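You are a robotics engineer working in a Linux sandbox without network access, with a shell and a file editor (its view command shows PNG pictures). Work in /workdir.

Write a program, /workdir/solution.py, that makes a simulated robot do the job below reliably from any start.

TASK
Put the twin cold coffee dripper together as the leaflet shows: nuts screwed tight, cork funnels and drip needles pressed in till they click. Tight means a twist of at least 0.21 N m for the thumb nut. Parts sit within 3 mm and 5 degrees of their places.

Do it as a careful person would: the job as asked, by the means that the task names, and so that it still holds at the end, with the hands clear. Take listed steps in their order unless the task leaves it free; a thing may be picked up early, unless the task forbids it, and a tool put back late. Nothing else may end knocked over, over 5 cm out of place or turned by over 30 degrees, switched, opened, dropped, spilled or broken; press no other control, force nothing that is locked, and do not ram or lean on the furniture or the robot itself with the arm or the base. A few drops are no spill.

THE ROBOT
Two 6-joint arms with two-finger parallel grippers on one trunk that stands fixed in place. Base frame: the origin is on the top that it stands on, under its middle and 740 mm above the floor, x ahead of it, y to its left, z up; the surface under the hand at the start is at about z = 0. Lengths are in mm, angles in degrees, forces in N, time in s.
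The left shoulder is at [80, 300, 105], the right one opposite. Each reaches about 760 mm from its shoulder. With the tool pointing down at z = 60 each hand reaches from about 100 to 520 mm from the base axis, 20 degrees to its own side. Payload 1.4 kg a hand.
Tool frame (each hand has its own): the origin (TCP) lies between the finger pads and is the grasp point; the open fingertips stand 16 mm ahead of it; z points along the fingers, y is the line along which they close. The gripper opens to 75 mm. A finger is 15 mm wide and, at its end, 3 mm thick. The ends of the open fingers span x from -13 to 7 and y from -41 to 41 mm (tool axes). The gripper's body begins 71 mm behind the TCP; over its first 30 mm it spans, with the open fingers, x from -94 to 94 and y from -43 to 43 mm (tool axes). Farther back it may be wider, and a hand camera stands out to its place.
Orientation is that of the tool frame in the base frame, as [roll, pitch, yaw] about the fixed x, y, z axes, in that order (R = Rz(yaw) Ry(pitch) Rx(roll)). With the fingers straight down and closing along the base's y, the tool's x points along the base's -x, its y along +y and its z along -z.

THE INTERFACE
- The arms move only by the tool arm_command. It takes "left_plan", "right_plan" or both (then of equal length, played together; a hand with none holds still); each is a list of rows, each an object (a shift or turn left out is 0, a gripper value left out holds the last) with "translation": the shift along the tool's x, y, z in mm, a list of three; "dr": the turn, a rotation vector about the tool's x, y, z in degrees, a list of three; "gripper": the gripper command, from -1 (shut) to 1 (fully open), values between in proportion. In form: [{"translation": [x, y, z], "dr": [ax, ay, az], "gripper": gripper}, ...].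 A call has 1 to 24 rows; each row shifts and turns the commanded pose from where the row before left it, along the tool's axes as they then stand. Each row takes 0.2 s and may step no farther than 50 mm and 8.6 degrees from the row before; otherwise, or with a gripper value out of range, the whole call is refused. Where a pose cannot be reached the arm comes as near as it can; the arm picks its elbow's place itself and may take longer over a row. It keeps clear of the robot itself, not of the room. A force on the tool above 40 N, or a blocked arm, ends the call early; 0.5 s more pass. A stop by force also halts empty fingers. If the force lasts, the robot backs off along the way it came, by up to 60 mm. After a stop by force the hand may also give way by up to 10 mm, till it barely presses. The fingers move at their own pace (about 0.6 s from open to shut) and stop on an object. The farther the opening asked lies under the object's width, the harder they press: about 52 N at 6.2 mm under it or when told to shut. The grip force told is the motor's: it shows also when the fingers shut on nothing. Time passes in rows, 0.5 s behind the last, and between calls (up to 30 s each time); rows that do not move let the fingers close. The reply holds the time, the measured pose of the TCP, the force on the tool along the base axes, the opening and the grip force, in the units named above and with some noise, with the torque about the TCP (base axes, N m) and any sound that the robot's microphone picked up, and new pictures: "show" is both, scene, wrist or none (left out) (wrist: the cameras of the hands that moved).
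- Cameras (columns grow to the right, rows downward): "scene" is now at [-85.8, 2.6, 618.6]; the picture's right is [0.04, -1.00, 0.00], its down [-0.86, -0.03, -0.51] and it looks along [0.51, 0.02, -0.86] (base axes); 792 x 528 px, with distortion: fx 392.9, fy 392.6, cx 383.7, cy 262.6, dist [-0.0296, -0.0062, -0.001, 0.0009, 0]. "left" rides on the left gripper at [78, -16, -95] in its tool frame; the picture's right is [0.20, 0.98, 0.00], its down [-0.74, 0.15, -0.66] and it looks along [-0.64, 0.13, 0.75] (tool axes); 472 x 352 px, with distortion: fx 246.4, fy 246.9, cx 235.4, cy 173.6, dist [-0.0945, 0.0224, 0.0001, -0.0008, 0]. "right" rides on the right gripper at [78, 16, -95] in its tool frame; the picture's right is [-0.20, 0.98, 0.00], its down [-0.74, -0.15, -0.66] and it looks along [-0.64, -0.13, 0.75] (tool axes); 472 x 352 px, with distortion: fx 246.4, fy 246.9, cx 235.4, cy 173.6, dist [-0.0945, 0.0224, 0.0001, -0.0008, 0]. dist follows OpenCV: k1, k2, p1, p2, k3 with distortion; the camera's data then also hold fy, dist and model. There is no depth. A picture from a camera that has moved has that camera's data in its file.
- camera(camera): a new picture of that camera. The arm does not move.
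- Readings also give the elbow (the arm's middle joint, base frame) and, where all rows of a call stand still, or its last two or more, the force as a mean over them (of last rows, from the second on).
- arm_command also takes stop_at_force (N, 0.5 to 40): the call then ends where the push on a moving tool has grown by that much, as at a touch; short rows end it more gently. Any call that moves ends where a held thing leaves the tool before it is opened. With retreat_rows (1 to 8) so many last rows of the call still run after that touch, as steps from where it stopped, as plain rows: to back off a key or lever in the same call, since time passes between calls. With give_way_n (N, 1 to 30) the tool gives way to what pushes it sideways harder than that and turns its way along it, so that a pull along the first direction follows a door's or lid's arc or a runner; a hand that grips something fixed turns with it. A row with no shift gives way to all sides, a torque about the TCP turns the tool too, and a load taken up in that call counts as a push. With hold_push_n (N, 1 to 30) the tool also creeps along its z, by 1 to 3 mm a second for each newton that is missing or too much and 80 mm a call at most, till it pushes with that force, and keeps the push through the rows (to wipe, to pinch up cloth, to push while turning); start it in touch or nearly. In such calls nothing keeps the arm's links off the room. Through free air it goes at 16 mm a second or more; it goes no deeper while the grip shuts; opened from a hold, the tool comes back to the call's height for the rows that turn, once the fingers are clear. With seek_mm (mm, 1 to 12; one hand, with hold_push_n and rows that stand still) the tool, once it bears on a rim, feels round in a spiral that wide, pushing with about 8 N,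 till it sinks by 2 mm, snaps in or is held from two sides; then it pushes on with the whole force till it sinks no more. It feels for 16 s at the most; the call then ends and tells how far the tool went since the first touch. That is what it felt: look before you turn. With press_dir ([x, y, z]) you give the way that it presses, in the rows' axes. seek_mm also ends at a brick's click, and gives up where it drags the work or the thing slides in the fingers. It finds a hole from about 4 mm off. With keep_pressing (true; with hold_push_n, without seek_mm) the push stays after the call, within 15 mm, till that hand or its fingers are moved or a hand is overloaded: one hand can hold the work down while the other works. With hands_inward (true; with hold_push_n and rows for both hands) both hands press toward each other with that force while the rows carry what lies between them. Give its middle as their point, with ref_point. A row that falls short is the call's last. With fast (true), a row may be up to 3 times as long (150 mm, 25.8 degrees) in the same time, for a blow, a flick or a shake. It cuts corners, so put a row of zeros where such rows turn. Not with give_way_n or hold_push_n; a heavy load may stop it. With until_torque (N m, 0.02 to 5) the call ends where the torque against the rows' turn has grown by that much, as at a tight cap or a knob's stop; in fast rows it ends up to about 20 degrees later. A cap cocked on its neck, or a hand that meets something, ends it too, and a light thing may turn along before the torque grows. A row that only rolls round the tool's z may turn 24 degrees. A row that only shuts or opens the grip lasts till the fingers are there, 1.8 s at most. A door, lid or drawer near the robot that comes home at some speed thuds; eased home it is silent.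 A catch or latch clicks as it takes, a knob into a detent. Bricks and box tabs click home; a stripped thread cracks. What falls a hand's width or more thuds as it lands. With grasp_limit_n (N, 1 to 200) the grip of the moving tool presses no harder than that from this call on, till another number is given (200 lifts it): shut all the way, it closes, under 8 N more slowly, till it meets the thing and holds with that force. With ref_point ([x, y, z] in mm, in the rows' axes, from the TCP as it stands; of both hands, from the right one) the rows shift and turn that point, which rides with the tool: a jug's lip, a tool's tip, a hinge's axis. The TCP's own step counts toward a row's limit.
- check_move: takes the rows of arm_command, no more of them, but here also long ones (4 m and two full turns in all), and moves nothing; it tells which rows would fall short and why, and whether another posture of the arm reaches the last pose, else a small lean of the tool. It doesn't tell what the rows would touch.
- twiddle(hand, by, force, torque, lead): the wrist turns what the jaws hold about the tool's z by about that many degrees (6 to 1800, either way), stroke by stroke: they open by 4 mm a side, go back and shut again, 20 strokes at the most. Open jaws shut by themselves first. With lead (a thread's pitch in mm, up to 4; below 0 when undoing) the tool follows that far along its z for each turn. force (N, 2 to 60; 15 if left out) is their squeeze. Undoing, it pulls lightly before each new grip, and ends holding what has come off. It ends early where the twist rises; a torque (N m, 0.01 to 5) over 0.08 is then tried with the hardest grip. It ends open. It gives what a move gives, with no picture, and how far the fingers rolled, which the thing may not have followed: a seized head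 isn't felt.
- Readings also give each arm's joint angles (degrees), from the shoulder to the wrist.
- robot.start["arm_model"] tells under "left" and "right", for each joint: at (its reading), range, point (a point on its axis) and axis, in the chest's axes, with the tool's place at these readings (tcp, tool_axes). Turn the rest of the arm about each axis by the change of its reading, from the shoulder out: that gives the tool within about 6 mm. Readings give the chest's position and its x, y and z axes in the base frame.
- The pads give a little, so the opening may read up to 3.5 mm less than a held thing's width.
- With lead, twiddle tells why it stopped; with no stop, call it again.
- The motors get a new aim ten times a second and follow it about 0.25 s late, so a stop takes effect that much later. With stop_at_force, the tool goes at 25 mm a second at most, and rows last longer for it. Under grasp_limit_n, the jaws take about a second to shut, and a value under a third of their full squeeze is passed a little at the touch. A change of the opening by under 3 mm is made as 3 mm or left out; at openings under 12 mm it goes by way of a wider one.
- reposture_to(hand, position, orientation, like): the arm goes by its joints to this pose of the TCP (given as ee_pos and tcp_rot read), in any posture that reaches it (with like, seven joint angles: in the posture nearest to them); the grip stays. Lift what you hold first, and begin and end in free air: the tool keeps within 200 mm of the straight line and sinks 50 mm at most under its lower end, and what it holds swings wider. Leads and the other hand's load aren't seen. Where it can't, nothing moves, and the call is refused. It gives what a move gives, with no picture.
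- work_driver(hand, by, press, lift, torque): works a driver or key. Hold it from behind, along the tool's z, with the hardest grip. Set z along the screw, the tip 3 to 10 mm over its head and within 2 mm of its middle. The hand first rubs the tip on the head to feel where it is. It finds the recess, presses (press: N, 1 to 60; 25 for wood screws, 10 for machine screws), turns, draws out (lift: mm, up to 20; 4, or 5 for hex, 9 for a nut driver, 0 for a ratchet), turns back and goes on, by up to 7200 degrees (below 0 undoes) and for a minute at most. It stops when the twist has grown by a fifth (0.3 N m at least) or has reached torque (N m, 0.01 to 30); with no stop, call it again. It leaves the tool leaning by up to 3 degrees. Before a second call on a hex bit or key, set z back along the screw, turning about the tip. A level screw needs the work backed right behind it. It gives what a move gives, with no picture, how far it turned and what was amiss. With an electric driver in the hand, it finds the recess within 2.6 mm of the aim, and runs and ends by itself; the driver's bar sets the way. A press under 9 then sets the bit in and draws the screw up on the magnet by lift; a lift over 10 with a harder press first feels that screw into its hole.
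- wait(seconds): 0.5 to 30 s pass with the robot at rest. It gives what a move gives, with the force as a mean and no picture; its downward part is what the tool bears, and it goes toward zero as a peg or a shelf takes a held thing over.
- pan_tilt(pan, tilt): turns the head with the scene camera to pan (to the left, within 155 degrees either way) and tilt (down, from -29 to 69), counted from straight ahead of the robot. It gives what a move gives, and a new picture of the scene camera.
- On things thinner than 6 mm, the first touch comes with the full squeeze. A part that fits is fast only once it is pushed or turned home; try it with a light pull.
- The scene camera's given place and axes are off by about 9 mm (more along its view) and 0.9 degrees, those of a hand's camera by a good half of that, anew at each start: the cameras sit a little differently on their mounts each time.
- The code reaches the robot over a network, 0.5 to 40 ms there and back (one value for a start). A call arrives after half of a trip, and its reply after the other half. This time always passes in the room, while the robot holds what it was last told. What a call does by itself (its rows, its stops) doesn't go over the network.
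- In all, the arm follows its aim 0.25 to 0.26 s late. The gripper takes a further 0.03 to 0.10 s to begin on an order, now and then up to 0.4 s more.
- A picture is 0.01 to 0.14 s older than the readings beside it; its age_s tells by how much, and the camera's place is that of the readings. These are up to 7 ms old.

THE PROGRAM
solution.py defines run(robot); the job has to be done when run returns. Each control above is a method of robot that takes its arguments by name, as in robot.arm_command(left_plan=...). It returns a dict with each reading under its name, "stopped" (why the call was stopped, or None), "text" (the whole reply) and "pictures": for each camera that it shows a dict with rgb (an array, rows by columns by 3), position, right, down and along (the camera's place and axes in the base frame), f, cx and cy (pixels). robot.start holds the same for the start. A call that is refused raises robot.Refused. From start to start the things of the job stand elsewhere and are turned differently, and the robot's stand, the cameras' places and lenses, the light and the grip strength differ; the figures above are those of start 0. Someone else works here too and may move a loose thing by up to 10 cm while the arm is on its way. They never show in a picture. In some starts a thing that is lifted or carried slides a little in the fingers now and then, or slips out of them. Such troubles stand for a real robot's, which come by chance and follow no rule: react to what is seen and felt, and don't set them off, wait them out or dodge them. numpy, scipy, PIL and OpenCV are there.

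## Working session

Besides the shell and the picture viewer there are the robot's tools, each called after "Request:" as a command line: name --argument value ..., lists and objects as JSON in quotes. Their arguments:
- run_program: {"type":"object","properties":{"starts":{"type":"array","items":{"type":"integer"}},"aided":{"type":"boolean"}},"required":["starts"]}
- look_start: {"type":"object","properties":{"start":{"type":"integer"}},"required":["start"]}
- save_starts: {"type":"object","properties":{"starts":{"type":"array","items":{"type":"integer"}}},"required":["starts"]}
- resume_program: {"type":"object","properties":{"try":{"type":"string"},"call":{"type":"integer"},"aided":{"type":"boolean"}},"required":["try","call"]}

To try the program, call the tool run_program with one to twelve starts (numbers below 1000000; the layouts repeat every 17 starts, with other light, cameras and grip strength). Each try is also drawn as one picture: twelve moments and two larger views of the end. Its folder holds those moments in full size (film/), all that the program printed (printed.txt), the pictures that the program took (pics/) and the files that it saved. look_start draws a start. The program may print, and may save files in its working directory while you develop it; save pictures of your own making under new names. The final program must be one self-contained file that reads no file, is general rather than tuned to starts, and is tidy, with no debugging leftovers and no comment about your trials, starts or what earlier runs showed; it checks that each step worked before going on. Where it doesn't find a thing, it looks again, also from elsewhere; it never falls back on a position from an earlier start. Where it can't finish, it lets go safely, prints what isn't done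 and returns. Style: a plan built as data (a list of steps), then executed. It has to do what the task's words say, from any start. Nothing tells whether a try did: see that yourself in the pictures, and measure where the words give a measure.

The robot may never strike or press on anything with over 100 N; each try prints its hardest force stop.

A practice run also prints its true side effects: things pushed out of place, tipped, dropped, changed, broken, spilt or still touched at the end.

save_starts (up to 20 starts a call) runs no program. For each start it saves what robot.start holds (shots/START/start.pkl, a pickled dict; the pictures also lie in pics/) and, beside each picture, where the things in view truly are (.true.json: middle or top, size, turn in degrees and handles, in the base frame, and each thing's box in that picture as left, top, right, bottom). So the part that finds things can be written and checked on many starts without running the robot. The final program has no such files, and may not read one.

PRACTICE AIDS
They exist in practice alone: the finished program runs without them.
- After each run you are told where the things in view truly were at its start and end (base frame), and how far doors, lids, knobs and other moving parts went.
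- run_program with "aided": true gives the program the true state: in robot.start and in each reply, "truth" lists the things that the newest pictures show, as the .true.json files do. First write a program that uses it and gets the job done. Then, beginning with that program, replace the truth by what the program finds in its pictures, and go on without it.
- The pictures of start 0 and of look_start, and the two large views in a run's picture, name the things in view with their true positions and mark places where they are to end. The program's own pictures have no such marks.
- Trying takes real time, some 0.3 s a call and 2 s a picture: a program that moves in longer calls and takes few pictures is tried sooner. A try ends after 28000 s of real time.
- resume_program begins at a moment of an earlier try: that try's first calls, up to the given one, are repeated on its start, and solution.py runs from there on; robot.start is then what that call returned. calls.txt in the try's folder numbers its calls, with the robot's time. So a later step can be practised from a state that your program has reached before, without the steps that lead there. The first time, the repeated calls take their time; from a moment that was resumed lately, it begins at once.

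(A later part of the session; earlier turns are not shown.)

```bash
cd /workdir; cat src/d_*.py
```

```text
# ---------------------------------------------------------------------------
# The arms
# ---------------------------------------------------------------------------
class Trouble(Exception):
    """A step did not go as planned."""


class DeadEnd(Trouble):
    """A step cannot be done, and trying it again would not help."""


FULL_OPENING = 75.0
JOINT_LEVER = np.radians([450, 450, 400, 260, 200, 100])  # mm that the hand moves for a degree
JOINT_FLEX = np.array([0, 0.06, 0.04, 0.7, 0.7, 0])  # degrees per N m that the motors do not see
TRAVEL_POSTURE = np.array([0.0, -30.0, 90.0, 78.0, 0.0, 0.0])

# The left hand's camera and fingers in its tool frame; the right hand is their mirror image.
CAMERA_MOUNT = shift(77.85, -16.15, -95.2)
CAMERA_MOUNT[:3, :3] = Rotation.from_matrix([[0.2028, -0.7388, -0.6426], [0.9792, 0.1535, 0.1326], [0, -0.6561, 0.7546]]).as_matrix()
FINGER_HULL = np.array([[5.5, 0, 16.5], [5.5, 3, 16.5], [5.7, 7.7, -12], [6, 25, -52], [6, 25, -74], [-60, 25, -64],
                        [-60, 3, -46], [-8.5, 3, 12.5], [-8.5, 0, 12.5], [-60, 0, -46], [-60, 0, -64], [6, 0, -64]])
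FINGER_OUTLINES = {
    -1: [[(5.4, -2.8, 16.15), (5.7, -7.65, -11.8), (5.85, -25.2, -54.2), (6.1, -25, -62.1), (-59.7, -24.8, -62.4)],
         [(5.4, -2.8, 16.15), (3.8, -0.3, 17.5), (-9.3, 0.3, 10.6), (-60, -3.1, -46.2)]],
    1: [[(4.5, 0.3, 15.85), (5.2, 3, 16.2), (5.5, 7.7, -11.5), (4.9, 23.8, -48.5), (3.5, 25.4, -73.85)],
        [(4.5, 0.3, 15.85), (-6.7, -0.4, 13.7), (-52.1, 2, -37.55)],
        [(6.7, -34.7, -64.4), (7.15, -22.8, -64.4)], [(-2.2, -35.5, -64.3), (-20, -35.3, -63.9)]],
}
LINK_BALLS = {
    1: [(0, 0, z, 46) for z in (0, 40, 80, 125, 170, 215, 264)],
    2: [(-40, 0, 40, 44)] + [(-60, 0, z, 36) for z in (85, 125, 165, 205)],
    3: [(0, 0, 0, 42), (0, 0, 40, 42)],
    5: [(0, 0, 0, 42), (0, 0, 40, 40)],
}
HAND_BALLS = [(x, y, -82, 21) for x in (-76, -44, -12) for y in (-26, 0, 26)]


def polyline(corners, spacing):
    return np.vstack([segment(a, b, spacing) for a, b in zip(corners, corners[1:])])


@dataclass(eq=False)
class Fingers:
    """The outline of a hand's own fingers, as a thing that edges can be fitted to."""
    lines: np.ndarray
    pose: np.ndarray
    foot = np.zeros(3)

    def edges(self, eye, spacing):
        return apply(self.pose, self.lines[:, :3]), self.lines[:, 3:] @ self.pose[:3, :3].T


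class Arm:
    """One arm: where its hand truly is, given what the motors read, and how to move it."""

    # Joint offsets, shift and tilt of the arm's foot, joint flex beyond the usual, shift of the hand.
    ERROR_SPREAD = np.array([0.5, 0.5, 0.5, 4, 4, 4, 8, 8, 5, 0.4, 0.4, 0.4, 0.04, 0.04, 0.3, 0.3, 3, 3, 3])

    def __init__(self, robot, name):
        self.robot, self.name, self.side = robot, name, SIDES[name]
        self.mount = np.diag([1.0, self.side, 1.0, 1.0]) @ CAMERA_MOUNT @ np.diag([self.side, 1.0, 1.0, 1.0])
        self.errors = np.zeros(len(self.ERROR_SPREAD))
        self.load = None
        self.hold = None  # how the load is held
        self.grip = None  # pose of the load in the tool frame
        self.bias = np.zeros(6)  # by how much the aim has to lead for the joints to arrive
        self.clicked = False
        self.shunned = []  # postures at which something went wrong
        self.read(robot.start)
        self.aim = self.joints

    # -- where the hand is --------------------------------------------------

    def read(self, reply):
        tool = shift(*reply[f"{self.name}_ee_pos"])
        tool[:3, :3] = Rotation.from_euler("xyz", reply[f"{self.name}_tcp_rot"], degrees=True).as_matrix()
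        self.joints = inverse_kinematics(tool, self.side, slack=np.inf)
        self.opening = reply[f"{self.name}_grip_width"]
        self.twist = reply[f"{self.name}_moment"][Z]
        self.reply = reply
        self.clicked |= "snap" in str(reply.get("heard"))
        if self.load:
            self.load.pose = self.tool() @ self.grip
        return reply

    def footing(self):
        return nudge(self.errors[6:12], np.array([LINKS[0][0, 3], self.side * ARM_SPACING, 0]))

    def camera(self, joints):
        return self.tool(joints) @ self.mount

    def misreading(self, joints):
        """By how much the joints truly stand beyond their readings."""
        return self.errors[:6] + (JOINT_FLEX + np.r_[0, self.errors[12:16], 0]) * weight_torques(joints)

    def links(self, joints):
        footing = self.footing()
        links = [footing @ pose for pose in link_poses(joints + self.misreading(joints), self.side)]
        return links[:6] + [links[6] @ shift(*self.errors[16:])]

    def tool(self, joints=None):
        return self.links(self.joints if joints is None else joints)[-1]

    def joints_for(self, tool):
        joints = inverse_kinematics(inv(self.footing()) @ tool @ shift(*-self.errors[16:]), self.side)
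        return joints - self.misreading(joints - self.misreading(joints))

    def leaning_out(self, tools, angles, pivot):
        """Tool poses turned about a point of the tool, so that the fingers point further away from the arm's foot."""
        wrist = (tools @ inv(WRIST_TO_TCP))[..., :3, 3]
        outward = turn(Z, np.degrees(np.arctan2(wrist[..., 1] - self.side * ARM_SPACING, wrist[..., 0] - LINKS[0][0, 3])))
        about = tools @ shift(*pivot)
        about[..., :3, :3] = (outward @ turn(Y, -angles) @ inv(outward) @ about)[..., :3, :3]
        return about @ inv(shift(*pivot))

    def eased(self, tools, most, pivot):
        """Tool poses leaning out by as much as keeps the wrist off its stop."""
        excess = np.nan_to_num(self.joints_for(tools)[..., 3]) - (JOINT_RANGE[3, 1] - 3)
        return self.leaning_out(tools, np.clip(excess, 0, most), pivot)

    def jacobian(self, joints, point):
        """For a degree of each joint, the shift (mm) of a point of the tool and the tool's turn (degrees)."""
        *links, tool = self.links(joints)
        axes = np.stack([link[..., :3, axis] for link, axis in zip(links, JOINT_AXES)], -2)
        levers = np.stack([(tool @ shift(*point) - link)[..., :3, 3] for link in links], -2)
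        return np.concatenate([np.radians(np.cross(axes, levers)), axes], -1)

    def give(self, joints, point):
        """By how much the joints' aim has to lead for a point of the tool to press down with one newton."""
        return -np.degrees(self.jacobian(joints, point)[..., 2]) * (1 / JOINT_STIFFNESS + JOINT_FLEX / 1000)

    def finger_points(self, corners, sign, opening):
        return (np.asarray(corners, float) + [0, sign * opening / 2, 0]) * [1, self.side, 1]

    def body_balls(self):
        """Balls (x, y, z, radius) that cover the whole arm as it stands."""
        links, hand = self.links(self.joints), self.hand_balls(self.opening)
        parts = [(links[link], np.array(balls, float)) for link, balls in LINK_BALLS.items()] + [(links[6], hand[hand[:, 3] > 0])]
        parts.append((links[6], np.array([(x, y, z, 30) for x, z in ((-5, -8), (-20, -45)) for y in (-35, 35)], float)))
        parts.append((links[0], np.array([(0, 0, 25, 44), (8, 0, 65, 48)], float)))
        return np.vstack([np.c_[apply(pose, balls[:, :3]), balls[:, 3]] for pose, balls in parts])

    def hand_balls(self, opening):
        """Balls (x, y, z, radius) in the tool frame that cover the gripper and its camera."""
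        outline = np.vstack([FINGER_HULL, polyline([*FINGER_HULL, FINGER_HULL[0]], 7)[:, :3]])
        fingers = np.vstack([self.finger_points(outline * [1, sign, 1], sign, opening) for sign in (1, -1)])
        stalk = np.linspace(self.mount[:3, 3], [0, 0, -110], 5)
        return np.vstack([np.c_[fingers, np.zeros(len(fingers))], HAND_BALLS, np.c_[stalk, [16, 9, 9, 9, 9]]])

    # -- pictures -------------------------------------------------------------

    def view(self, reply=None):
        """The hand camera's picture, from the given reply or newly taken, with the fingers masked."""
        reply = reply or self.robot.camera(camera=self.name)
        view = View(reply["pictures"][self.name], self)
        view.pose = self.mount
        for sign in (1, -1):
            view.mask_hull(self.finger_points(FINGER_HULL * [1, sign, 1], sign, self.opening), 2)
        view.mask_hull(np.array([(x, y, z) for x in (-70, 7) for y in (-60, 60) for z in (-70, -74)], float), 3)
        view.screen = (shift(x=-8) @ self.mount)[X]
        view.reading, view.pose = self.joints, self.camera(self.joints)
        return view

    def find_camera_mount(self, reply):
        """Fit the camera's place on the hand to the outline of the open fingers; tells whether that worked."""
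        lines = np.vstack([polyline(self.finger_points(corners, sign, self.opening), 2.0)
                           for sign, outlines in FINGER_OUTLINES.items() for corners in outlines])
        view, fingers = View(reply["pictures"][self.name]), Fingers(lines, np.eye(4))
        view.pose = self.mount
        align([view], [fingers], [], self.mount, [5, 5, 5, 0.4, 0.4, 0.4], (4, 3, 2, 2, 1.5, 1.5), search=True)
        found = view.agreement(fingers, [])[0] > 0.75
        if found:
            self.mount = inv(fingers.pose) @ self.mount
        return found

    # -- moving ---------------------------------------------------------------

    def follow(self, waypoints, opening=None, rest=1, pace=1.0, **options):
        """Send the joints' aim through the waypoints. Returns the last reply."""
        aims = [self.aim]
        for waypoint in within_range(waypoints):
            start, count = aims[-1], 1
            while not fits_rows(link_poses(np.linspace(start, waypoint, count + 1), self.side)[-1], pace):
                count += 1 + count // 8
            aims += list(np.linspace(start, waypoint, count + 1)[1:])
        return self.send(aims[1:] + [aims[-1]] * rest, {} if opening is None else {0: opening}, **options)

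    def send(self, aims, openings, show="none", **options):
        """Send one row for each aim of the joints; openings maps the number of a row to the opening asked from there on."""
        aims = within_range(aims)
        poses = link_poses(np.array([self.aim, *aims]), self.side)[-1]
        steps = inv(poses[:-1]) @ poses[1:]
        rows = [{"translation": step[:3, 3].tolist(), "dr": spin.tolist()} for step, spin in zip(steps, rotation_vector(steps))]
        for number, opening in openings.items():
            rows[number]["gripper"] = float(np.clip(2 * opening / FULL_OPENING - 1, -1, 1))
        for first in range(0, len(rows), 24):
            last = min(first + 24, len(rows))
            reply = self.command(rows[first:last], show=show if last == len(rows) else "none", **options)
            self.aim = aims[last - 1]
        return reply

    def command(self, rows, **options):
        try:
            reply = self.read(self.robot.arm_command(**{f"{self.name}_plan": rows}, **options))
        except self.robot.Refused as refusal:
            raise Trouble(f"the {self.name} arm refused to move: {refusal}") from refusal
        if "out of reach" in reply["text"]:
            self.shunned.append(self.joints)
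            raise Trouble(f"the {self.name} arm fell short")
        if reply["stopped"]:
            raise Trouble(f"the {self.name} arm was {reply['stopped']}")
        return reply

    def resync(self, joints=None):
        """Give the arm an absolute aim, which rows alone cannot."""
        joints = self.joints if joints is None else joints
        pose = link_poses(joints, self.side)[-1]
        angles = Rotation.from_matrix(pose[:3, :3]).as_euler("xyz", degrees=True)
        try:
            self.read(self.robot.reposture_to(hand=self.name, position=pose[:3, 3].tolist(), orientation=angles.tolist(),
                                              like=self.reply[f"{self.name}_joint angles"]))
            self.aim = joints
        except self.robot.Refused:
            self.aim = self.joints

    def glide(self, tools, rest=0, **options):
        """Move through nearby tool poses, one row each."""
        joints = self.joints_for(np.array(tools))
        if joint_margin(joints).min() < -3:
            raise Trouble(f"the {self.name} arm does not reach there")
        return self.follow(joints + self.bias, rest=rest, **options)

    def learn_bias(self, tool, gain):
        self.bias = np.clip(self.bias + gain * (self.joints_for(tool) - self.joints), -3, 3)

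    def settle(self, tool, tolerance=1.5):
        """Creep up on a tool pose in free air."""
        for _ in range(3):
            error = self.tool()[:3, 3] - tool[:3, 3]
            DEV("settle", error, self.reply[f"{self.name}_contact_force"])
            if norm(error / [1, 1, 1.5]) < tolerance:
                return
            if error[2] > 8:
                self.shunned.append(self.joints)
                raise Trouble(f"the {self.name} hand has come down on something")
            self.learn_bias(tool, 0.8)
            self.glide([tool])


class Head:
    """The scene camera on its mast."""

    ERROR_SPREAD = np.array([6, 6, 8, 0.5, 0.5, 0.5])  # shift and tilt of the camera on its mount

    def __init__(self, robot, arms):
        self.robot, self.arms = robot, arms
        self.errors = np.zeros(6)

    def camera(self, told):
        return told @ nudge(self.errors)

    def view(self, reply):
        view = View(reply["pictures"]["scene"], self)
        view.pose = self.camera(view.reading)
        for arm in self.arms:
            view.mask_balls(arm.body_balls() + [0, 0, 0, 8])
        return view

    def look(self, pan, tilt=55.0):
        return self.view(self.robot.pan_tilt(pan=float(np.clip(pan, -80, 80)), tilt=tilt))


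def within_range(joints):
    return np.clip(joints, JOINT_RANGE[:, 0] + 0.3, JOINT_RANGE[:, 1] - 0.3)


def fits_rows(poses, pace):
    steps = inv(poses[:-1]) @ poses[1:]
    return norm(steps[:, :3, 3], axis=1).max() <= 45 * pace and norm(rotation_vector(steps), axis=1).max() <= 8 * pace


# ---------------------------------------------------------------------------
# Keeping clear of things
# ---------------------------------------------------------------------------
ROBOT_BODY = [Thing("mast", standing(-40, 0), Shape([Round(52, 0, 700)]))] + [
    Thing("arm foot", standing(60, side * ARM_SPACING), Shape([Round(50, 0, 130), Block(36, 100, 0, 6)])) for side in (1, -1)]
KEEP_OUT = [Thing("mast", standing(-20, 0), Shape([Round(60, 0, 700)]))] + [  # the body as the robot guards it
    Thing("arm foot", standing(66, side * ARM_SPACING), Shape([Round(56, 0, 110), Block(40, 115, 0, 55)])) for side in (1, -1)]
PARKED = {side: np.array([135.0 * side, 20.0, 55.0, 75.0, 0.0, 0.0]) for side in (1, -1)}
PARKED_ARMS = {side: Thing("upper arm", link_poses(PARKED[side], side)[1], Shape([Round(48, 0, 290)])) for side in (1, -1)}
SELF_GAP = 12.0  # the robot refuses to come nearer than this to its own upper arm
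CLOSE_BONUS = 8.0
THINGS, BODY, CLUTTER, HAND_HEIGHT, LOAD_HEIGHT = range(5)  # the gaps that a Clearance tells
TRAVEL_ROOM = np.array([28.0, 22.0, 28.0, 112.0, 112.0])  # high enough to pass over any loose part


def gaps(points, radii, obstacles):
    """For each of a stack of point sets, the smallest gap to the obstacles, up to 60 mm."""
    gap = np.full(len(points), 60.0)
    for thing in obstacles:
        near = thing.near(points, 60 + radii)
        if near.any():
            distance = np.full(near.shape, np.inf)
            distance[near] = thing.distance(points[near])
            gap = np.minimum(gap, (distance - radii).min(1))
    return gap


class Clearance:
    """Tells how far an arm in given postures, with what it carries, stays from everything else.

    The hand is meant to come close to the things in `close`, so its gaps to those count for more.
    The cargo, given as points in the tool frame, is not checked against its mates.
    """

    def __init__(self, arm, obstacles, clutter, opening, cargo=None, close=(), mates=()):
        self.arm, self.clutter, self.close, self.mates = arm, [clutter], list(close), mates
        self.obstacles = [thing for thing in obstacles if thing not in close and thing is not arm.load]
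        self.hand, self.cargo = arm.hand_balls(opening), cargo

    def __call__(self, joints):
        flat = np.reshape(joints, (-1, 6))
        usable = joint_margin(flat) > -1
        found = np.full((len(flat), len(TRAVEL_ROOM)), -999.0)
        if usable.any():
            found[usable] = self.smallest_gaps(self.arm.links(flat[usable]))
        for posture in self.arm.shunned:
            found[:, BODY] = np.fmin(found[:, BODY], travel(flat, posture) / 2 - 15)
        return found.reshape(np.shape(joints)[:-1] + found.shape[1:])

    def smallest_gaps(self, links):
        def carried(*parts):
            points = [balls[:, :3] @ links[link][:, :3, :3].transpose(0, 2, 1) + links[link][:, None, :3, 3] for link, balls in parts]
            return np.concatenate(points, 1), np.concatenate([balls[:, 3] for link, balls in parts])

        def lowest(points, radii):
            return (points[..., 2] - radii).min(1)

        limbs = [(link, np.array(balls, float)) for link, balls in LINK_BALLS.items()]
        held = [] if self.cargo is None else [(6, np.c_[self.cargo, np.zeros(len(self.cargo))])]
        arm, hand, front = carried((1, limbs[0][1][2:]), *limbs[1:]), carried((6, self.hand)), carried((6, self.hand), *held)
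        things = [gaps(*hand, self.obstacles), gaps(*hand, self.close) + CLOSE_BONUS, gaps(*arm, self.obstacles + self.close)]
        if held:
            things.append(gaps(*carried(*held), [thing for thing in self.obstacles + self.close if thing not in self.mates]))
        along, offset = links[1][:, None, :3, 2], front[0] - links[1][:, None, :3, 3]
        beside = offset - along * np.clip((offset * along).sum(-1, keepdims=True), 0, LINKS[2][2, 3])
        body = KEEP_OUT + [PARKED_ARMS[-self.arm.side]]
        own = [(norm(beside, axis=-1) - front[1]).min(1) - LINK_BALLS[1][0][3] - SELF_GAP,
               gaps(*front, body), gaps(*carried(*limbs[1:]), body), gaps(*arm, KEEP_OUT[:1])]
        return np.c_[np.min(things, 0), np.min(own, 0), np.minimum(gaps(*front, self.clutter), gaps(*arm, self.clutter)),
                     np.minimum(lowest(*hand), lowest(*carried(*limbs[1:]))), lowest(*front)]


def travel(a, b):
    return norm((np.asarray(a) - b) * JOINT_LEVER, axis=-1)


def find_route(start, goal, clearance, room=TRAVEL_ROOM):
    """Waypoints from one posture to another that keep room around the arm, less near both ends."""
    start_gaps, goal_gaps = clearance(np.array([start, goal])) - 1.5

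    def roomy(path):
        near_ends = np.minimum(start_gaps + 0.12 * travel(path, start)[:, None], goal_gaps + 0.12 * travel(path, goal)[:, None])
        return (clearance(path) >= np.minimum(room, near_ends)).all()

    def free(a, b):
        path = np.linspace(a, b, int(travel(a, b) / 14) + 3)
        return all(roomy(path[k::3]) for k in range(3))

    if free(start, goal):
        return [goal]
    random = np.random.default_rng(0)
    raised = [np.r_[end[0], TRAVEL_POSTURE[1:]] for end in (start, goal)]
    vias = [end + share * (high - end) for share in (0.25, 0.5, 1.0) for end, high in zip((start, goal), raised)]
    vias[4:4] = [(start + goal) / 2 + share * ((raised[0] + raised[1]) - (start + goal)) / 2 for share in (0.3, 0.6)]
    trees = [[[start]], [[goal]]]
    for attempt in range(250):
        if attempt < len(vias):
            via = vias[attempt]
        else:
            ends = random.permutation([start, goal, *raised])
            via = ends[0] + random.uniform(0, 0.7) * (ends[1] - ends[0]) + random.normal(0, [12, 10, 10, 12, 10, 15])
        if not roomy(via[None]):
            continue
        branches = []
        for tree in trees:
            nearest = sorted(tree, key=lambda branch: travel(branch[-1], via) + 40 * len(branch))[:3]
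            branch = next((branch for branch in nearest if free(branch[-1], via)), None)
            if branch:
                tree.append(branch + [via])
                branches.append(branch)
        if len(branches) == 2:
            return (branches[0] + [via] + branches[1][::-1])[1:]
    if room[THINGS] > 15:
        return find_route(start, goal, clearance, room - 9)
    raise Trouble("there is no free way for the arm")
```

```bash
cd /workdir; cat src/e_*.py
```

```text
# ---------------------------------------------------------------------------
# Finding things in a picture by their colour and their edges
# ---------------------------------------------------------------------------
def ring(radius, *heights):
    return np.array([(radius * np.cos(a), radius * np.sin(a), z) for z in heights for a in np.arange(0, 2 * np.pi, 0.9)])


def strips(x, y, z):
    return np.array([(a, b, z) for a in (-x, x) for b in np.linspace(-y, y, 4)], float)


@dataclass(frozen=True)
class Look:
    """Points on a thing, and the colour that they show in the terms of View.colours()."""
    probes: np.ndarray
    colour: tuple
    spread: tuple
    brass: bool = False


BRASS_GLINT = (0.45, 0.08, 0.45), (0.25, 0.12, 0.25)
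LOOKS = {
    "base": Look(strips(42, 132, 24), (-0.41, -0.01, -0.01), (0.15, 0.03, 0.03)),
    "shelf": Look(strips(24, 122, 10), (-0.38, 0.24, 0.17), (0.25, 0.07, 0.08)),
    "leg rack": Look(strips(28, 25, 18), (-0.20, 0.27, 0.44), (0.30, 0.06, 0.12)),
    "needle rack": Look(strips(9, 38, 24), (-0.17, 0.27, 0.43), (0.30, 0.06, 0.12)),
    "leg": Look(ring(4, 35, 95), (-1.05, 0.32, 0.30), (0.45, 0.09, 0.10)),
    "needle": Look(ring(2, 78), (-0.90, 1.17, 0.14), (0.50, 0.35, 0.20)),
    "tank": Look(ring(18, 25, 75), (-0.75, -0.33, -0.29), (0.35, 0.12, 0.12)),
    "cork": Look(ring(19, 15), (0.07, 0.235, 0.435), (0.25, 0.05, 0.07)),
    "filter": Look(ring(16, 3), (-0.30, 0.23, 0.82), (0.35, 0.07, 0.25), brass=True),
    "nut": Look(ring(8, 15), (-0.20, 0.22, 0.87), (0.55, 0.08, 0.22), brass=True),
    "lid": Look(ring(19, 15), (-0.88, 0.02, 0.0), (0.35, 0.05, 0.05)),
    "cup": Look(ring(17, 30, 55), (-0.30, 0.008, 0.01), (0.70, 0.025, 0.035)),
    "flask": Look(ring(16, 12, 50), (-0.17, -0.038, 0.03), (0.25, 0.02, 0.025)),
}


def likeness(colours, kind):
    look = LOOKS[kind]
    shades = [(look.colour, look.spread)] + [BRASS_GLINT] * look.brass
    return np.exp(-0.5 * np.min([(((colours - np.float32(mean)) / np.float32(spread)) ** 2).sum(-1) for mean, spread in shades], 0))


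def candidates(view, tint, kind, stance, places, tiles):
    """The best place in each tile of the picture for a thing in one stance, as (score, pose)."""
    probes = apply(stance, LOOKS[kind].probes)
    keep = np.flatnonzero(sum(sample(tint, view.project(places + probe)) for probe in probes[::3]) > 0.25 * len(probes[::3]))
    colour = sample(tint, view.project(places[keep, None] + probes)).mean(1)
    keep, colour = keep[colour > 0.3], colour[colour > 0.3]
    found = []
    for tile in np.unique(tiles[keep]):
        here = tiles[keep] == tile
        spots = places[keep[here]]
        middle = spots.mean(0)
        thing = Thing(kind, shift(*middle) @ stance)
        spacing = max(thing.shape.extent / 14, 4 * norm(middle - view.eye) / view.focal[0])
        points, directions = thing.edges(view.eye, spacing)
        scores = view.alignment(points + (spots - middle)[:, None], view.normals(points, directions)).mean(1) * np.sqrt(colour[here])
        found.append((scores.max(), shift(*spots[scores.argmax()]) @ stance))
    return found


def credit_for(view, tint, thing, others):
    """From 0 to 1, how well a picture bears a thing out; None if too little of it shows."""
    probes = apply(thing.pose, LOOKS[thing.kind].probes)
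    shown = view.unhidden(probes, others)
    if shown.mean() < 0.4 or len(view.visible_edges(thing, others)[0]) < 12:
        return None
    colour = sample(tint, view.project(probes[shown])).mean()
    return view.bears_out(thing, others) * max(colour, 0.12) ** 0.25  # in the hand's shadow the colour tells little


def opaque(things, but=None):
    return [thing for thing in things if thing is not but and not thing.shape.clear]


def refit(view, tint, thing, others, spread=4.0):
    """Move a thing onto its edges, keeping its level, and tell its credit."""
    others, level = opaque(others, thing), thing.foot[2]
    if credit_for(view, tint, thing, others) is None:
        return None
    align([view], [thing], others, shift(*thing.middle), [spread, spread, min(spread * thing.shape.extent / 60, 5), 0, 0, 3 * thing.directed],
          (4, 3, 2, 1.5), search=spread > 4)
    credit, sight = credit_for(view, tint, thing, others), thing.middle - view.eye
    thing.pose = shift(*(level - thing.foot[2]) * np.r_[sight[:2] / min(sight[2], -0.5 * norm(sight)), 1]) @ thing.pose
    return credit


def find(view, colours, kind, stances, wanted, others, most=6):
    """Things of a kind that the picture shows with their middles where wanted() holds, best first, as (credit, thing)."""
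    view, tint = view.suited_to(kind), likeness(colours, kind)
    pixels = view.pixel_grid(2)
    pixels = pixels[sample(cv2.dilate(tint, np.ones((15, 15))), pixels) > 0.2]
    found, levels = [], {}
    for stance in stances if len(pixels) else ():
        middle = apply(stance, LOOKS[kind].probes.mean(0)).round()
        if middle[2] not in levels:
            middles = view.on_level(pixels, middle[2])
            keep = on_table(middles)
            keep[keep] = wanted(middles[keep]) & view.shows(middles[keep])
            levels[middle[2]] = middles[keep], (pixels[keep] // 48) @ [1, 100]
        middles, tiles = levels[middle[2]]
        found += candidates(view, tint, kind, stance, middles - middle, tiles)
    things = []
    for score, pose in sorted(found, key=lambda item: -item[0]):
        if len(things) < most and all(norm(pose[:3, 3] - thing.foot) > 15 for thing in things):
            things.append(Thing(kind, pose))
    return sorted([(refit(view, tint, thing, others) or 0.0, thing) for thing in things], key=lambda item: -item[0])


def pinpoint(views, thing, others):
    """The pose of a thing in terms of the arm that took some pictures of it, whose idea of the table's level may be off."""
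    seen = copy(thing)
    align([view.suited_to(thing.kind) for view in views], [seen], [other for other in others if other is not thing],
          shift(*thing.middle), [3, 3, 1.2, 0, 0, 2 * thing.directed], (4, 3, 2, 1.5))
    DEV("pinpoint", seen.foot - thing.foot)
    return seen.pose


# ---------------------------------------------------------------------------
# Things that have fallen, or have slid between the fingers
# ---------------------------------------------------------------------------
FALLEN_TILTS = {"flask": (90,), "leg": (90,), "nut": (90,), "cup": (74, 90), "filter": (107,), "tank": (90,), "needle": (91.5,)}


def resting(kind, tilt, yaw, level=0.0):
    """The pose of a thing that rests on a level, with its middle over the origin."""
    thing = Thing(kind, turn(Z, yaw) @ turn(X, tilt))
    return shift(*-thing.middle[:2], level - apply(thing.pose, thing.shape.surface)[:, 2].min() * (tilt > 0)) @ thing.pose


def all_stances(kind, level):
    """The ways in which a thing may have come to rest."""
    shape = SHAPES[kind]
    step = 5 if shape.extent > 100 else 10
    return ([resting(kind, 0, yaw, level) for yaw in range(0, 1 if shape.round else 180, step)]
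            + [resting(kind, tilt, yaw, level) for tilt in FALLEN_TILTS.get(kind, ()) for yaw in range(0, 360, step)])


def closed_end(view, thing):
    """Above zero where a glass vessel is more tinted at its foot, as it is by its bottom, than at its mouth."""
    discs = [apply(thing.pose, np.vstack([ring(radius, z) for radius in (5, 10, 15, 19)])) for z in (1, thing.shape.height - 1)]
    if not all(view.shows(disc).mean() > 0.5 for disc in discs):
        return 0.0
    colours, tint = view.colours([])[..., 1:], np.array(LOOKS[thing.kind].colour[1:])
    foot, mouth = (np.median(sample(colours, view.project(disc[view.shows(disc)])) @ tint) / (tint @ tint) for disc in discs)
    return foot - mouth


def fit_freely(views, thing, others):
    """A copy of a thing in the pose that fits some pictures best: tilted as it is thought to be, unless it clearly is not."""
    views, frame, trials = [view.suited_to(thing.kind) for view in views], shift(*thing.middle), []
    for yaw in (0,) if thing.upright else (0, 180):  # a lying thing may be the other way round
        for spread, trust in ([4, 4, 1.5, 0, 0, 4 * thing.directed], 1.15), ([4, 4, 4, 4, 4, 4], 1), ([7, 7, 8, 12, 12, 6], 1):
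            trial = Thing(thing.kind, frame @ turn(Z, yaw) @ inv(frame) @ thing.pose)
            align(views, [trial], others, frame, np.minimum(spread, 700 / thing.shape.extent), (4, 3, 2, 1.5), search=True)
            supports = [view.support(trial, others) + 40 * trial.shape.clear * closed_end(view, trial) for view in views]
            trials.append((trust * (sum(supports) + 40), trial))
            DEV("free", yaw, trial.middle, tilt_of(trial.pose), supports)
    return max(trials, key=lambda trial: trial[0])[1]


def overall_credit(views, thing, others):
    credits = [credit_for(view.suited_to(thing.kind), likeness(view.colours(others), thing.kind), thing, opaque(others)) for view in views]
    return np.mean([credit for credit in credits if credit is not None] or [0.0])


def find_slide(view, thing, pads, others):
    """A copy of a held thing where it would be had it slid down or swung between the pads, and what speaks for that."""
    view, axis, across = view.suited_to(thing.kind), thing.pose[:3, 2], pads[:3, 1]
    frame = shift(*pads[:3, 3])
    frame[:3, :3] = Rotation.from_matrix(np.c_[np.cross(across, axis), across, axis]).as_matrix()
    reach = min(34, thing.shape.height + 6 - (pads[:3, 3] - thing.foot) @ axis)
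    steps = np.array([(aside, 0, -down, 0, swing, 0) for aside in (-2, 0, 2) for down in np.arange(-4, max(reach, 4)) for swing in range(-14, 15, 2)])
    rates = view.rate(*thing.edges(view.eye, np.clip(thing.shape.extent / 50, 1.2, 3)), frame, steps, 1.0)

    def slight(step):
        return (np.abs(step[..., 2]) < 2.8) & (np.abs(step[..., 4]) < 3.5)

    def fitted(choice):
        start = steps[np.where(choice, rates, -np.inf).argmax()]
        choice &= norm((steps - start) / [5, 1, 3, 1, 5, 1], axis=1) > 1
        trial = Thing(thing.kind, frame @ nudge(start) @ inv(frame) @ thing.pose)
        step = start + align([view], [trial], others, frame, [0.6, 0.5, 0.6, 0.5, 1, 0.5], (2, 1.5))
        return view.support(trial, others), step, trial

    steady, others_left = fitted(slight(steps)), ~slight(steps)
    support, step, slid = max((fitted(others_left) for _ in range(3)), key=lambda fit: fit[0])
    DEV("inhand", steady[1], steady[0], step, support)
    return slid, 0.0 if slight(step) else support - steady[0]
```

```bash
cd /workdir; cat src/f_*.py
```

```text
# ---------------------------------------------------------------------------
# What stands where
# ---------------------------------------------------------------------------
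# Things that lie ready in a fixed arrangement: the height at which each stands, and what it holds.
FIXTURES = {
    "base": (0, []),
    "shelf": (12, []),
    "leg rack": (0, [("leg", shift(0, side * 50, 4)) for side in (1, -1)]),
    "needle rack": (0, [("needle", shift(0, side * 28, 8)) for side in (1, -1)]),
}
LOOSE_KINDS = ("tank", "cork", "filter", "lid", "flask", "cup", "nut")  # these stand on the bare table
FLAT_KINDS = (*FIXTURES, "shelf rest")
SURE = {"cup": 0.46, "flask": 0.28, "tank": 0.42}  # credit from which a find counts, where it is less than usual
VIEW_WOBBLE = [0.6, 0.6, 0.6, 0.12, 0.12, 0.12]  # how far one view may be from what its carrier tells


def sure(kind):
    return SURE.get(kind, 0.58)


def vacant(places, things, gap):
    """Which places on the table are at least so far from the things."""
    free = np.ones(len(places), bool)
    for thing in things:
        free &= thing.distance(places * [1, 1, 0] + UP * (thing.foot[2] + 0.6 * thing.shape.height)) > gap
    return free


def fit_together(views, things, carriers, reaches, move_things=True):
    """Fit the errors of the cameras' carriers, and the places of the things, to all the views at once."""
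    poses = [thing.pose for thing in things]
    freedoms = [[15, 15] + [2] * (not thing.shape.round) for thing in things] if move_things else []
    spreads = [carrier.ERROR_SPREAD for carrier in carriers] + [VIEW_WOBBLE] * len(views) + freedoms
    ends = np.cumsum([len(spread) for spread in spreads])
    last = [None] * len(spreads)

    def assign(values):
        parts = np.split(values, ends[:-1])
        changed = [not np.array_equal(part, old) for part, old in zip(parts, last)]
        last[:] = parts
        for carrier, errors in zip(carriers, parts):
            carrier.errors = errors
        for k, view in enumerate(views, len(carriers)):
            if changed[k] or any(changed[:len(carriers)]):
                view.pose = view.carrier.camera(view.reading) @ nudge(parts[k])
        for k, (thing, pose, _) in enumerate(zip(things, poses, freedoms), len(carriers) + len(views)):
            if changed[k]:
                thing.pose = pose @ standing(*parts[k][:2], 0, *parts[k][2:])

    start = np.zeros(ends[-1])
    start[:ends[len(carriers) - 1]] = np.concatenate([carrier.errors for carrier in carriers])
    pairs = [(view, thing) for view in views for thing in things if len(view.visible_edges(thing, things)[0]) > 10]
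    if pairs:
        adjust(pairs, things, assign, np.concatenate(spreads), reaches, start)


def overall_agreement(view, things, others):
    """The share of all the things' edges that a view bears out."""
    shares, counts = np.transpose([view.agreement(thing, others) for thing in things])
    return shares @ counts / max(counts.sum(), 150)


def locate_camera(view, things, target, spread):
    """Correct the pose of a view by the things that it shows, which lie around a target."""
    poses = [thing.pose for thing in things]
    frame = shift(*target - view.eye) @ view.pose
    step = align([view], things, things, frame, spread, (5, 4, 3, 2), search=True)
    for thing, pose in zip(things, poses):
        thing.pose = pose
    view.pose = inv(frame @ nudge(step) @ inv(frame)) @ view.pose


def calibrate(arm, views):
    """Set an arm's errors so that they explain where its camera was found to be."""
    def misfit(errors):
        arm.errors = errors
        offs = [difference(view.pose, arm.camera(view.reading), view.eye + 300 * view.pose[:3, 2]) for view in views]
        return np.r_[(np.array(offs) / [2, 2, 2, 0.5, 0.5, 0.5]).ravel(), errors / arm.ERROR_SPREAD]

    arm.errors = least_squares(misfit, arm.errors, max_nfev=8).x


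def bare_table(view, things):
    """Which pixels show nothing but the table, and which tell nothing because something known is in front."""
    light, red, blue = cv2.split(cv2.GaussianBlur(view.colours(things), (0, 0), 1.5))
    odd = (np.abs(red) > 0.04) | (np.abs(blue) > 0.05) | (blue - red > 0.04) | (light < -0.7) | (light > 0.4)
    odd |= norm(cv2.GaussianBlur(view.grain, (0, 0), 1.0), axis=2) > 0.5
    known = copy(view)
    known.masked = view.masked.copy()
    for thing in things + ROBOT_BODY[1:]:
        known.mask_hull(apply(thing.pose, thing.shape.surface), 7)
    covered = known.masked > 0
    wide = cv2.morphologyEx(np.uint8(~odd | covered), cv2.MORPH_OPEN, cv2.getStructuringElement(cv2.MORPH_ELLIPSE, (15, 15)))
    return (cv2.dilate(wide * ~covered, np.ones((5, 5))) > 0) & ~covered, covered


class Clutter:
    """Whatever else stands on the table: columns on the places that are not bare, as high as they could be."""

    CELL, CORNER, COUNT = 10.0, np.array([0.0, -900.0, 0.0]), (86, 181, 46)
    TALLEST = 190.0  # in the working area; behind it the leaflets rise higher, leaning back
    BACK, SLOPE = 510.0, 2.2

    def __init__(self, views, things):
        points = self.CORNER + self.CELL * np.moveaxis(np.indices(self.COUNT), 0, -1)
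        clear, seen = np.zeros((2, *self.COUNT), bool)
        for view in views:
            bare, covered = bare_table(view, things)
            pixels, shown = view.spots(points)
            clear |= shown & (sample(np.float32(bare), pixels) > 0.5)
            seen |= shown & (sample(np.float32(covered), pixels) < 0.5)
        x, height = points[:, :1, :1, 0], points[..., 2]
        taken = ndimage.binary_opening(seen[..., 0] & ~clear[..., 0] & (x[..., 0] > 50), np.ones((3, 3)))
        taken |= ndimage.binary_closing(taken, np.ones((1, 14))) & ~clear[..., 0] & (x[..., 0] > self.BACK)
        possible = taken[..., None] & ~clear & (height <= np.where(x > self.BACK, self.SLOPE * (x - self.BACK), self.TALLEST))
        solid = np.cumsum(possible[..., ::-1], -1)[..., ::-1] > 0
        self.field = self.CELL * (ndimage.distance_transform_edt(~solid) - ndimage.distance_transform_edt(solid))

    def near(self, points, reach):
        return points[..., 0] > 0

    def distance(self, points):
        index = np.moveaxis((points - self.CORNER) / self.CELL, -1, 0)
        return ndimage.map_coordinates(self.field, index, order=1, mode="nearest") - self.CELL / 2


class World:
    """The things on the table, as far as they have been seen."""

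    def __init__(self):
        self.things = []
        self.hints = []  # (credit, thing) for places that deserve a closer look
        self.lost_at = None  # where the last thing went missing
        self.searched = True  # since then
        self.overviews = []  # scene views from before anything was touched
        self.first_seen = []  # the things as they stood when they were found
        self.clutter = None
        self.fitted = {}  # by kind and place

    def of_kind(self, kind):
        return [thing for thing in self.things if thing.kind == kind]

    @property
    def base(self):
        return self.of_kind("base")[0]

    def seat(self, kind, place):
        return self.base.pose @ shift(0, place, SEATS[kind].height)

    def missing(self, kinds=LOOSE_KINDS):
        return [kind for kind in kinds if len(self.of_kind(kind)) < len(SEATS[kind].places)]

    def level_at(self, place):
        """The height of the top of whatever is under a place."""
        heights = np.arange(0, place[2], 3.0)
        column = np.c_[np.tile(place[:2], (len(heights), 1)), heights]
        return heights[np.min([thing.distance(column) for thing in self.things], 0) < 4].max(initial=0.0)

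    def on_base(self, thing):
        return self.base.distance(thing.middle * [1, 1, 0] + 10 * UP) < 10

    def astray(self, thing):
        """Whether a part that is not fitted lies in the way, or does not stand straight."""
        return tilt_of(thing.pose) > 0.5 or self.on_base(thing)

    def near_base(self, places, reach=500):
        return np.abs(apply(inv(self.base.pose), places)[..., 1]) < reach

    def add(self, thing):
        self.things.append(thing)
        self.first_seen.append(thing if thing.kind in FIXTURES else copy(thing))

    def lose(self, thing):
        DEV("lost", thing.kind, thing.foot)
        self.things.remove(thing)
        self.lost_at, self.searched = thing.middle, False

    def map_clutter(self):
        self.first_seen = [copy(thing) for thing in self.first_seen]
        self.clutter = Clutter(self.overviews, self.first_seen)

    def find_fixtures(self, view):
        """Add the fixtures that a scene view shows; tells whether all are known now."""
        colours = view.colours(self.things)
        for kind, (z, contents) in FIXTURES.items():
            if self.of_kind(kind):
                continue
            if kind == "base":
                yaws, wanted = np.arange(-45, 46, 3.0), on_table
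            else:
                yaws = yaw_of(self.base.pose) + np.arange(-24, 25, 3.0)
                wanted = lambda places: self.near_base(places) & vacant(places, self.things, 15)
            finds = find(view, colours, kind, [standing(0, 0, z, yaw) for yaw in yaws], wanted, self.things, most=3)
            DEV("fixture", kind, [(score, thing.foot) for score, thing in finds])
            if not finds or finds[0][0] < 0.5:
                return False
            fixture = finds[0][1]
            for thing in [fixture] + [Thing(name, fixture.pose @ place) for name, place in contents]:
                self.add(thing)
            fit_together([view], self.things, [view.carrier], (3, 2, 1.5))
        return True

    def find_missing(self, view):
        """Add the loose things that a view shows and that are not known yet."""
        colours = view.colours(self.things) if self.missing() else None
        for kind in self.missing():
            wanted = lambda places: self.near_base(places) & vacant(places, self.things + ROBOT_BODY, 12)
            for score, thing in find(view, colours, kind, [np.eye(4)], wanted, self.things):
                if not vacant(thing.foot[None], self.things, 12)[0]:
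                    continue
                if score > sure(kind) and kind in self.missing():
                    DEV("found", kind, thing.foot, score)
                    self.add(thing)
                elif score > 0.65 * sure(kind):
                    self.hints.append((score / sure(kind), thing))

    def find_fallen(self, view, kind):
        """What in a view could be a missing part, wherever and however it has come to rest; the likeliest first."""
        colours = view.colours(self.things)

        def free(middles):
            room = np.min([thing.distance(middles) for thing in self.things + ROBOT_BODY], 0)
            return (room > 3) & view.unhidden(middles, opaque(self.things))

        finds = find(view, colours, kind, all_stances(kind, 0), free, self.things)
        for flat in self.things:
            top = flat.foot[2] + flat.shape.height
            if flat.kind in FLAT_KINDS and flat.distance(np.r_[self.lost_at[:2], top]) < 70:
                over = lambda middles: free(middles) & (flat.distance(middles * [1, 1, 0] + top * UP) < 3)
                finds += find(view, colours, kind, all_stances(kind, top), over, self.things, most=3)
        homes = [self.of_kind(rack)[0].pose @ place for rack in FIXTURES for held, place in FIXTURES[rack][1] if held == kind]
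        for pose in homes + [self.seat(kind, place) for place in SEATS[kind].places]:
            if all(norm(pose[:3, 3] - other.foot) > 20 for other in self.of_kind(kind)):
                thing = Thing(kind, pose)
                finds.append((refit(view.suited_to(kind), likeness(colours, kind), thing, self.things) or 0.0, thing))
        finds.sort(key=lambda item: -item[0])
        DEV("fallen", kind, [(round(credit, 2), thing.middle, round(tilt_of(thing.pose))) for credit, thing in finds[:4]])
        return [thing for credit, thing in finds if credit > 0.6 * sure(kind)]

    def review(self, view, things):
        """Bring the places of things up to date with a view, and lose those that are gone; tells whether all were as known."""
        colours, as_known = view.colours(self.things), True
        for thing in things:
            trial = copy(thing)
            others = [other for other in self.things if other is not thing]
            if view.unhidden(apply(thing.pose, LOOKS[thing.kind].probes), others).mean() < 0.7:
                continue
            credit = refit(view.suited_to(thing.kind), likeness(colours, thing.kind), trial, others, spread=5)
            DEV("review", thing.kind, thing.foot, trial.foot - thing.foot, credit)
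            if credit is not None and credit > 0.6 * sure(thing.kind):
                as_known &= norm(trial.foot - thing.foot) < 8
                thing.pose = trial.pose
            elif credit is not None and credit < 0.4 * sure(thing.kind):
                as_known = False
                self.lose(thing)
        return as_known

    def next_look(self, kinds, views, tried):
        """Where to look for missing things: at the best hint, or where the views show least of the table."""
        self.hints = [(credit, thing) for credit, thing in self.hints if vacant(thing.foot[None], self.things, 12)[0]]
        wanted = [hint for hint in self.hints if hint[1].kind in kinds]
        if wanted:
            place = max(wanted, key=lambda hint: hint[0])[1].foot
            self.hints = [hint for hint in self.hints if norm(hint[1].foot - place) > 40]
            return place
        places = np.array([(x, y, 10) for x in range(30, 700, 20) for y in range(-780, 781, 20)], float)
        places = places[self.near_base(places, 420) & vacant(places, self.things + ROBOT_BODY, 20)]
        looks = sum(view.unhidden(places, self.things) * min(1, 450 / norm(view.eye - places, axis=1).min()) for view in views)
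        looks = looks + sum(norm(places - place, axis=1) < 70 for place in tried)
        need = np.exp(-3.0 * looks) * np.where(self.clutter.distance(places) > -25, 1, 0.02)
        if self.lost_at is not None:
            need *= 1 + 40 * np.exp(-(norm((places - self.lost_at)[:, :2], axis=1) / 120) ** 4)
        return places[(np.exp(-norm(places[:, None] - places, axis=2) / 60) @ need).argmax()]
```

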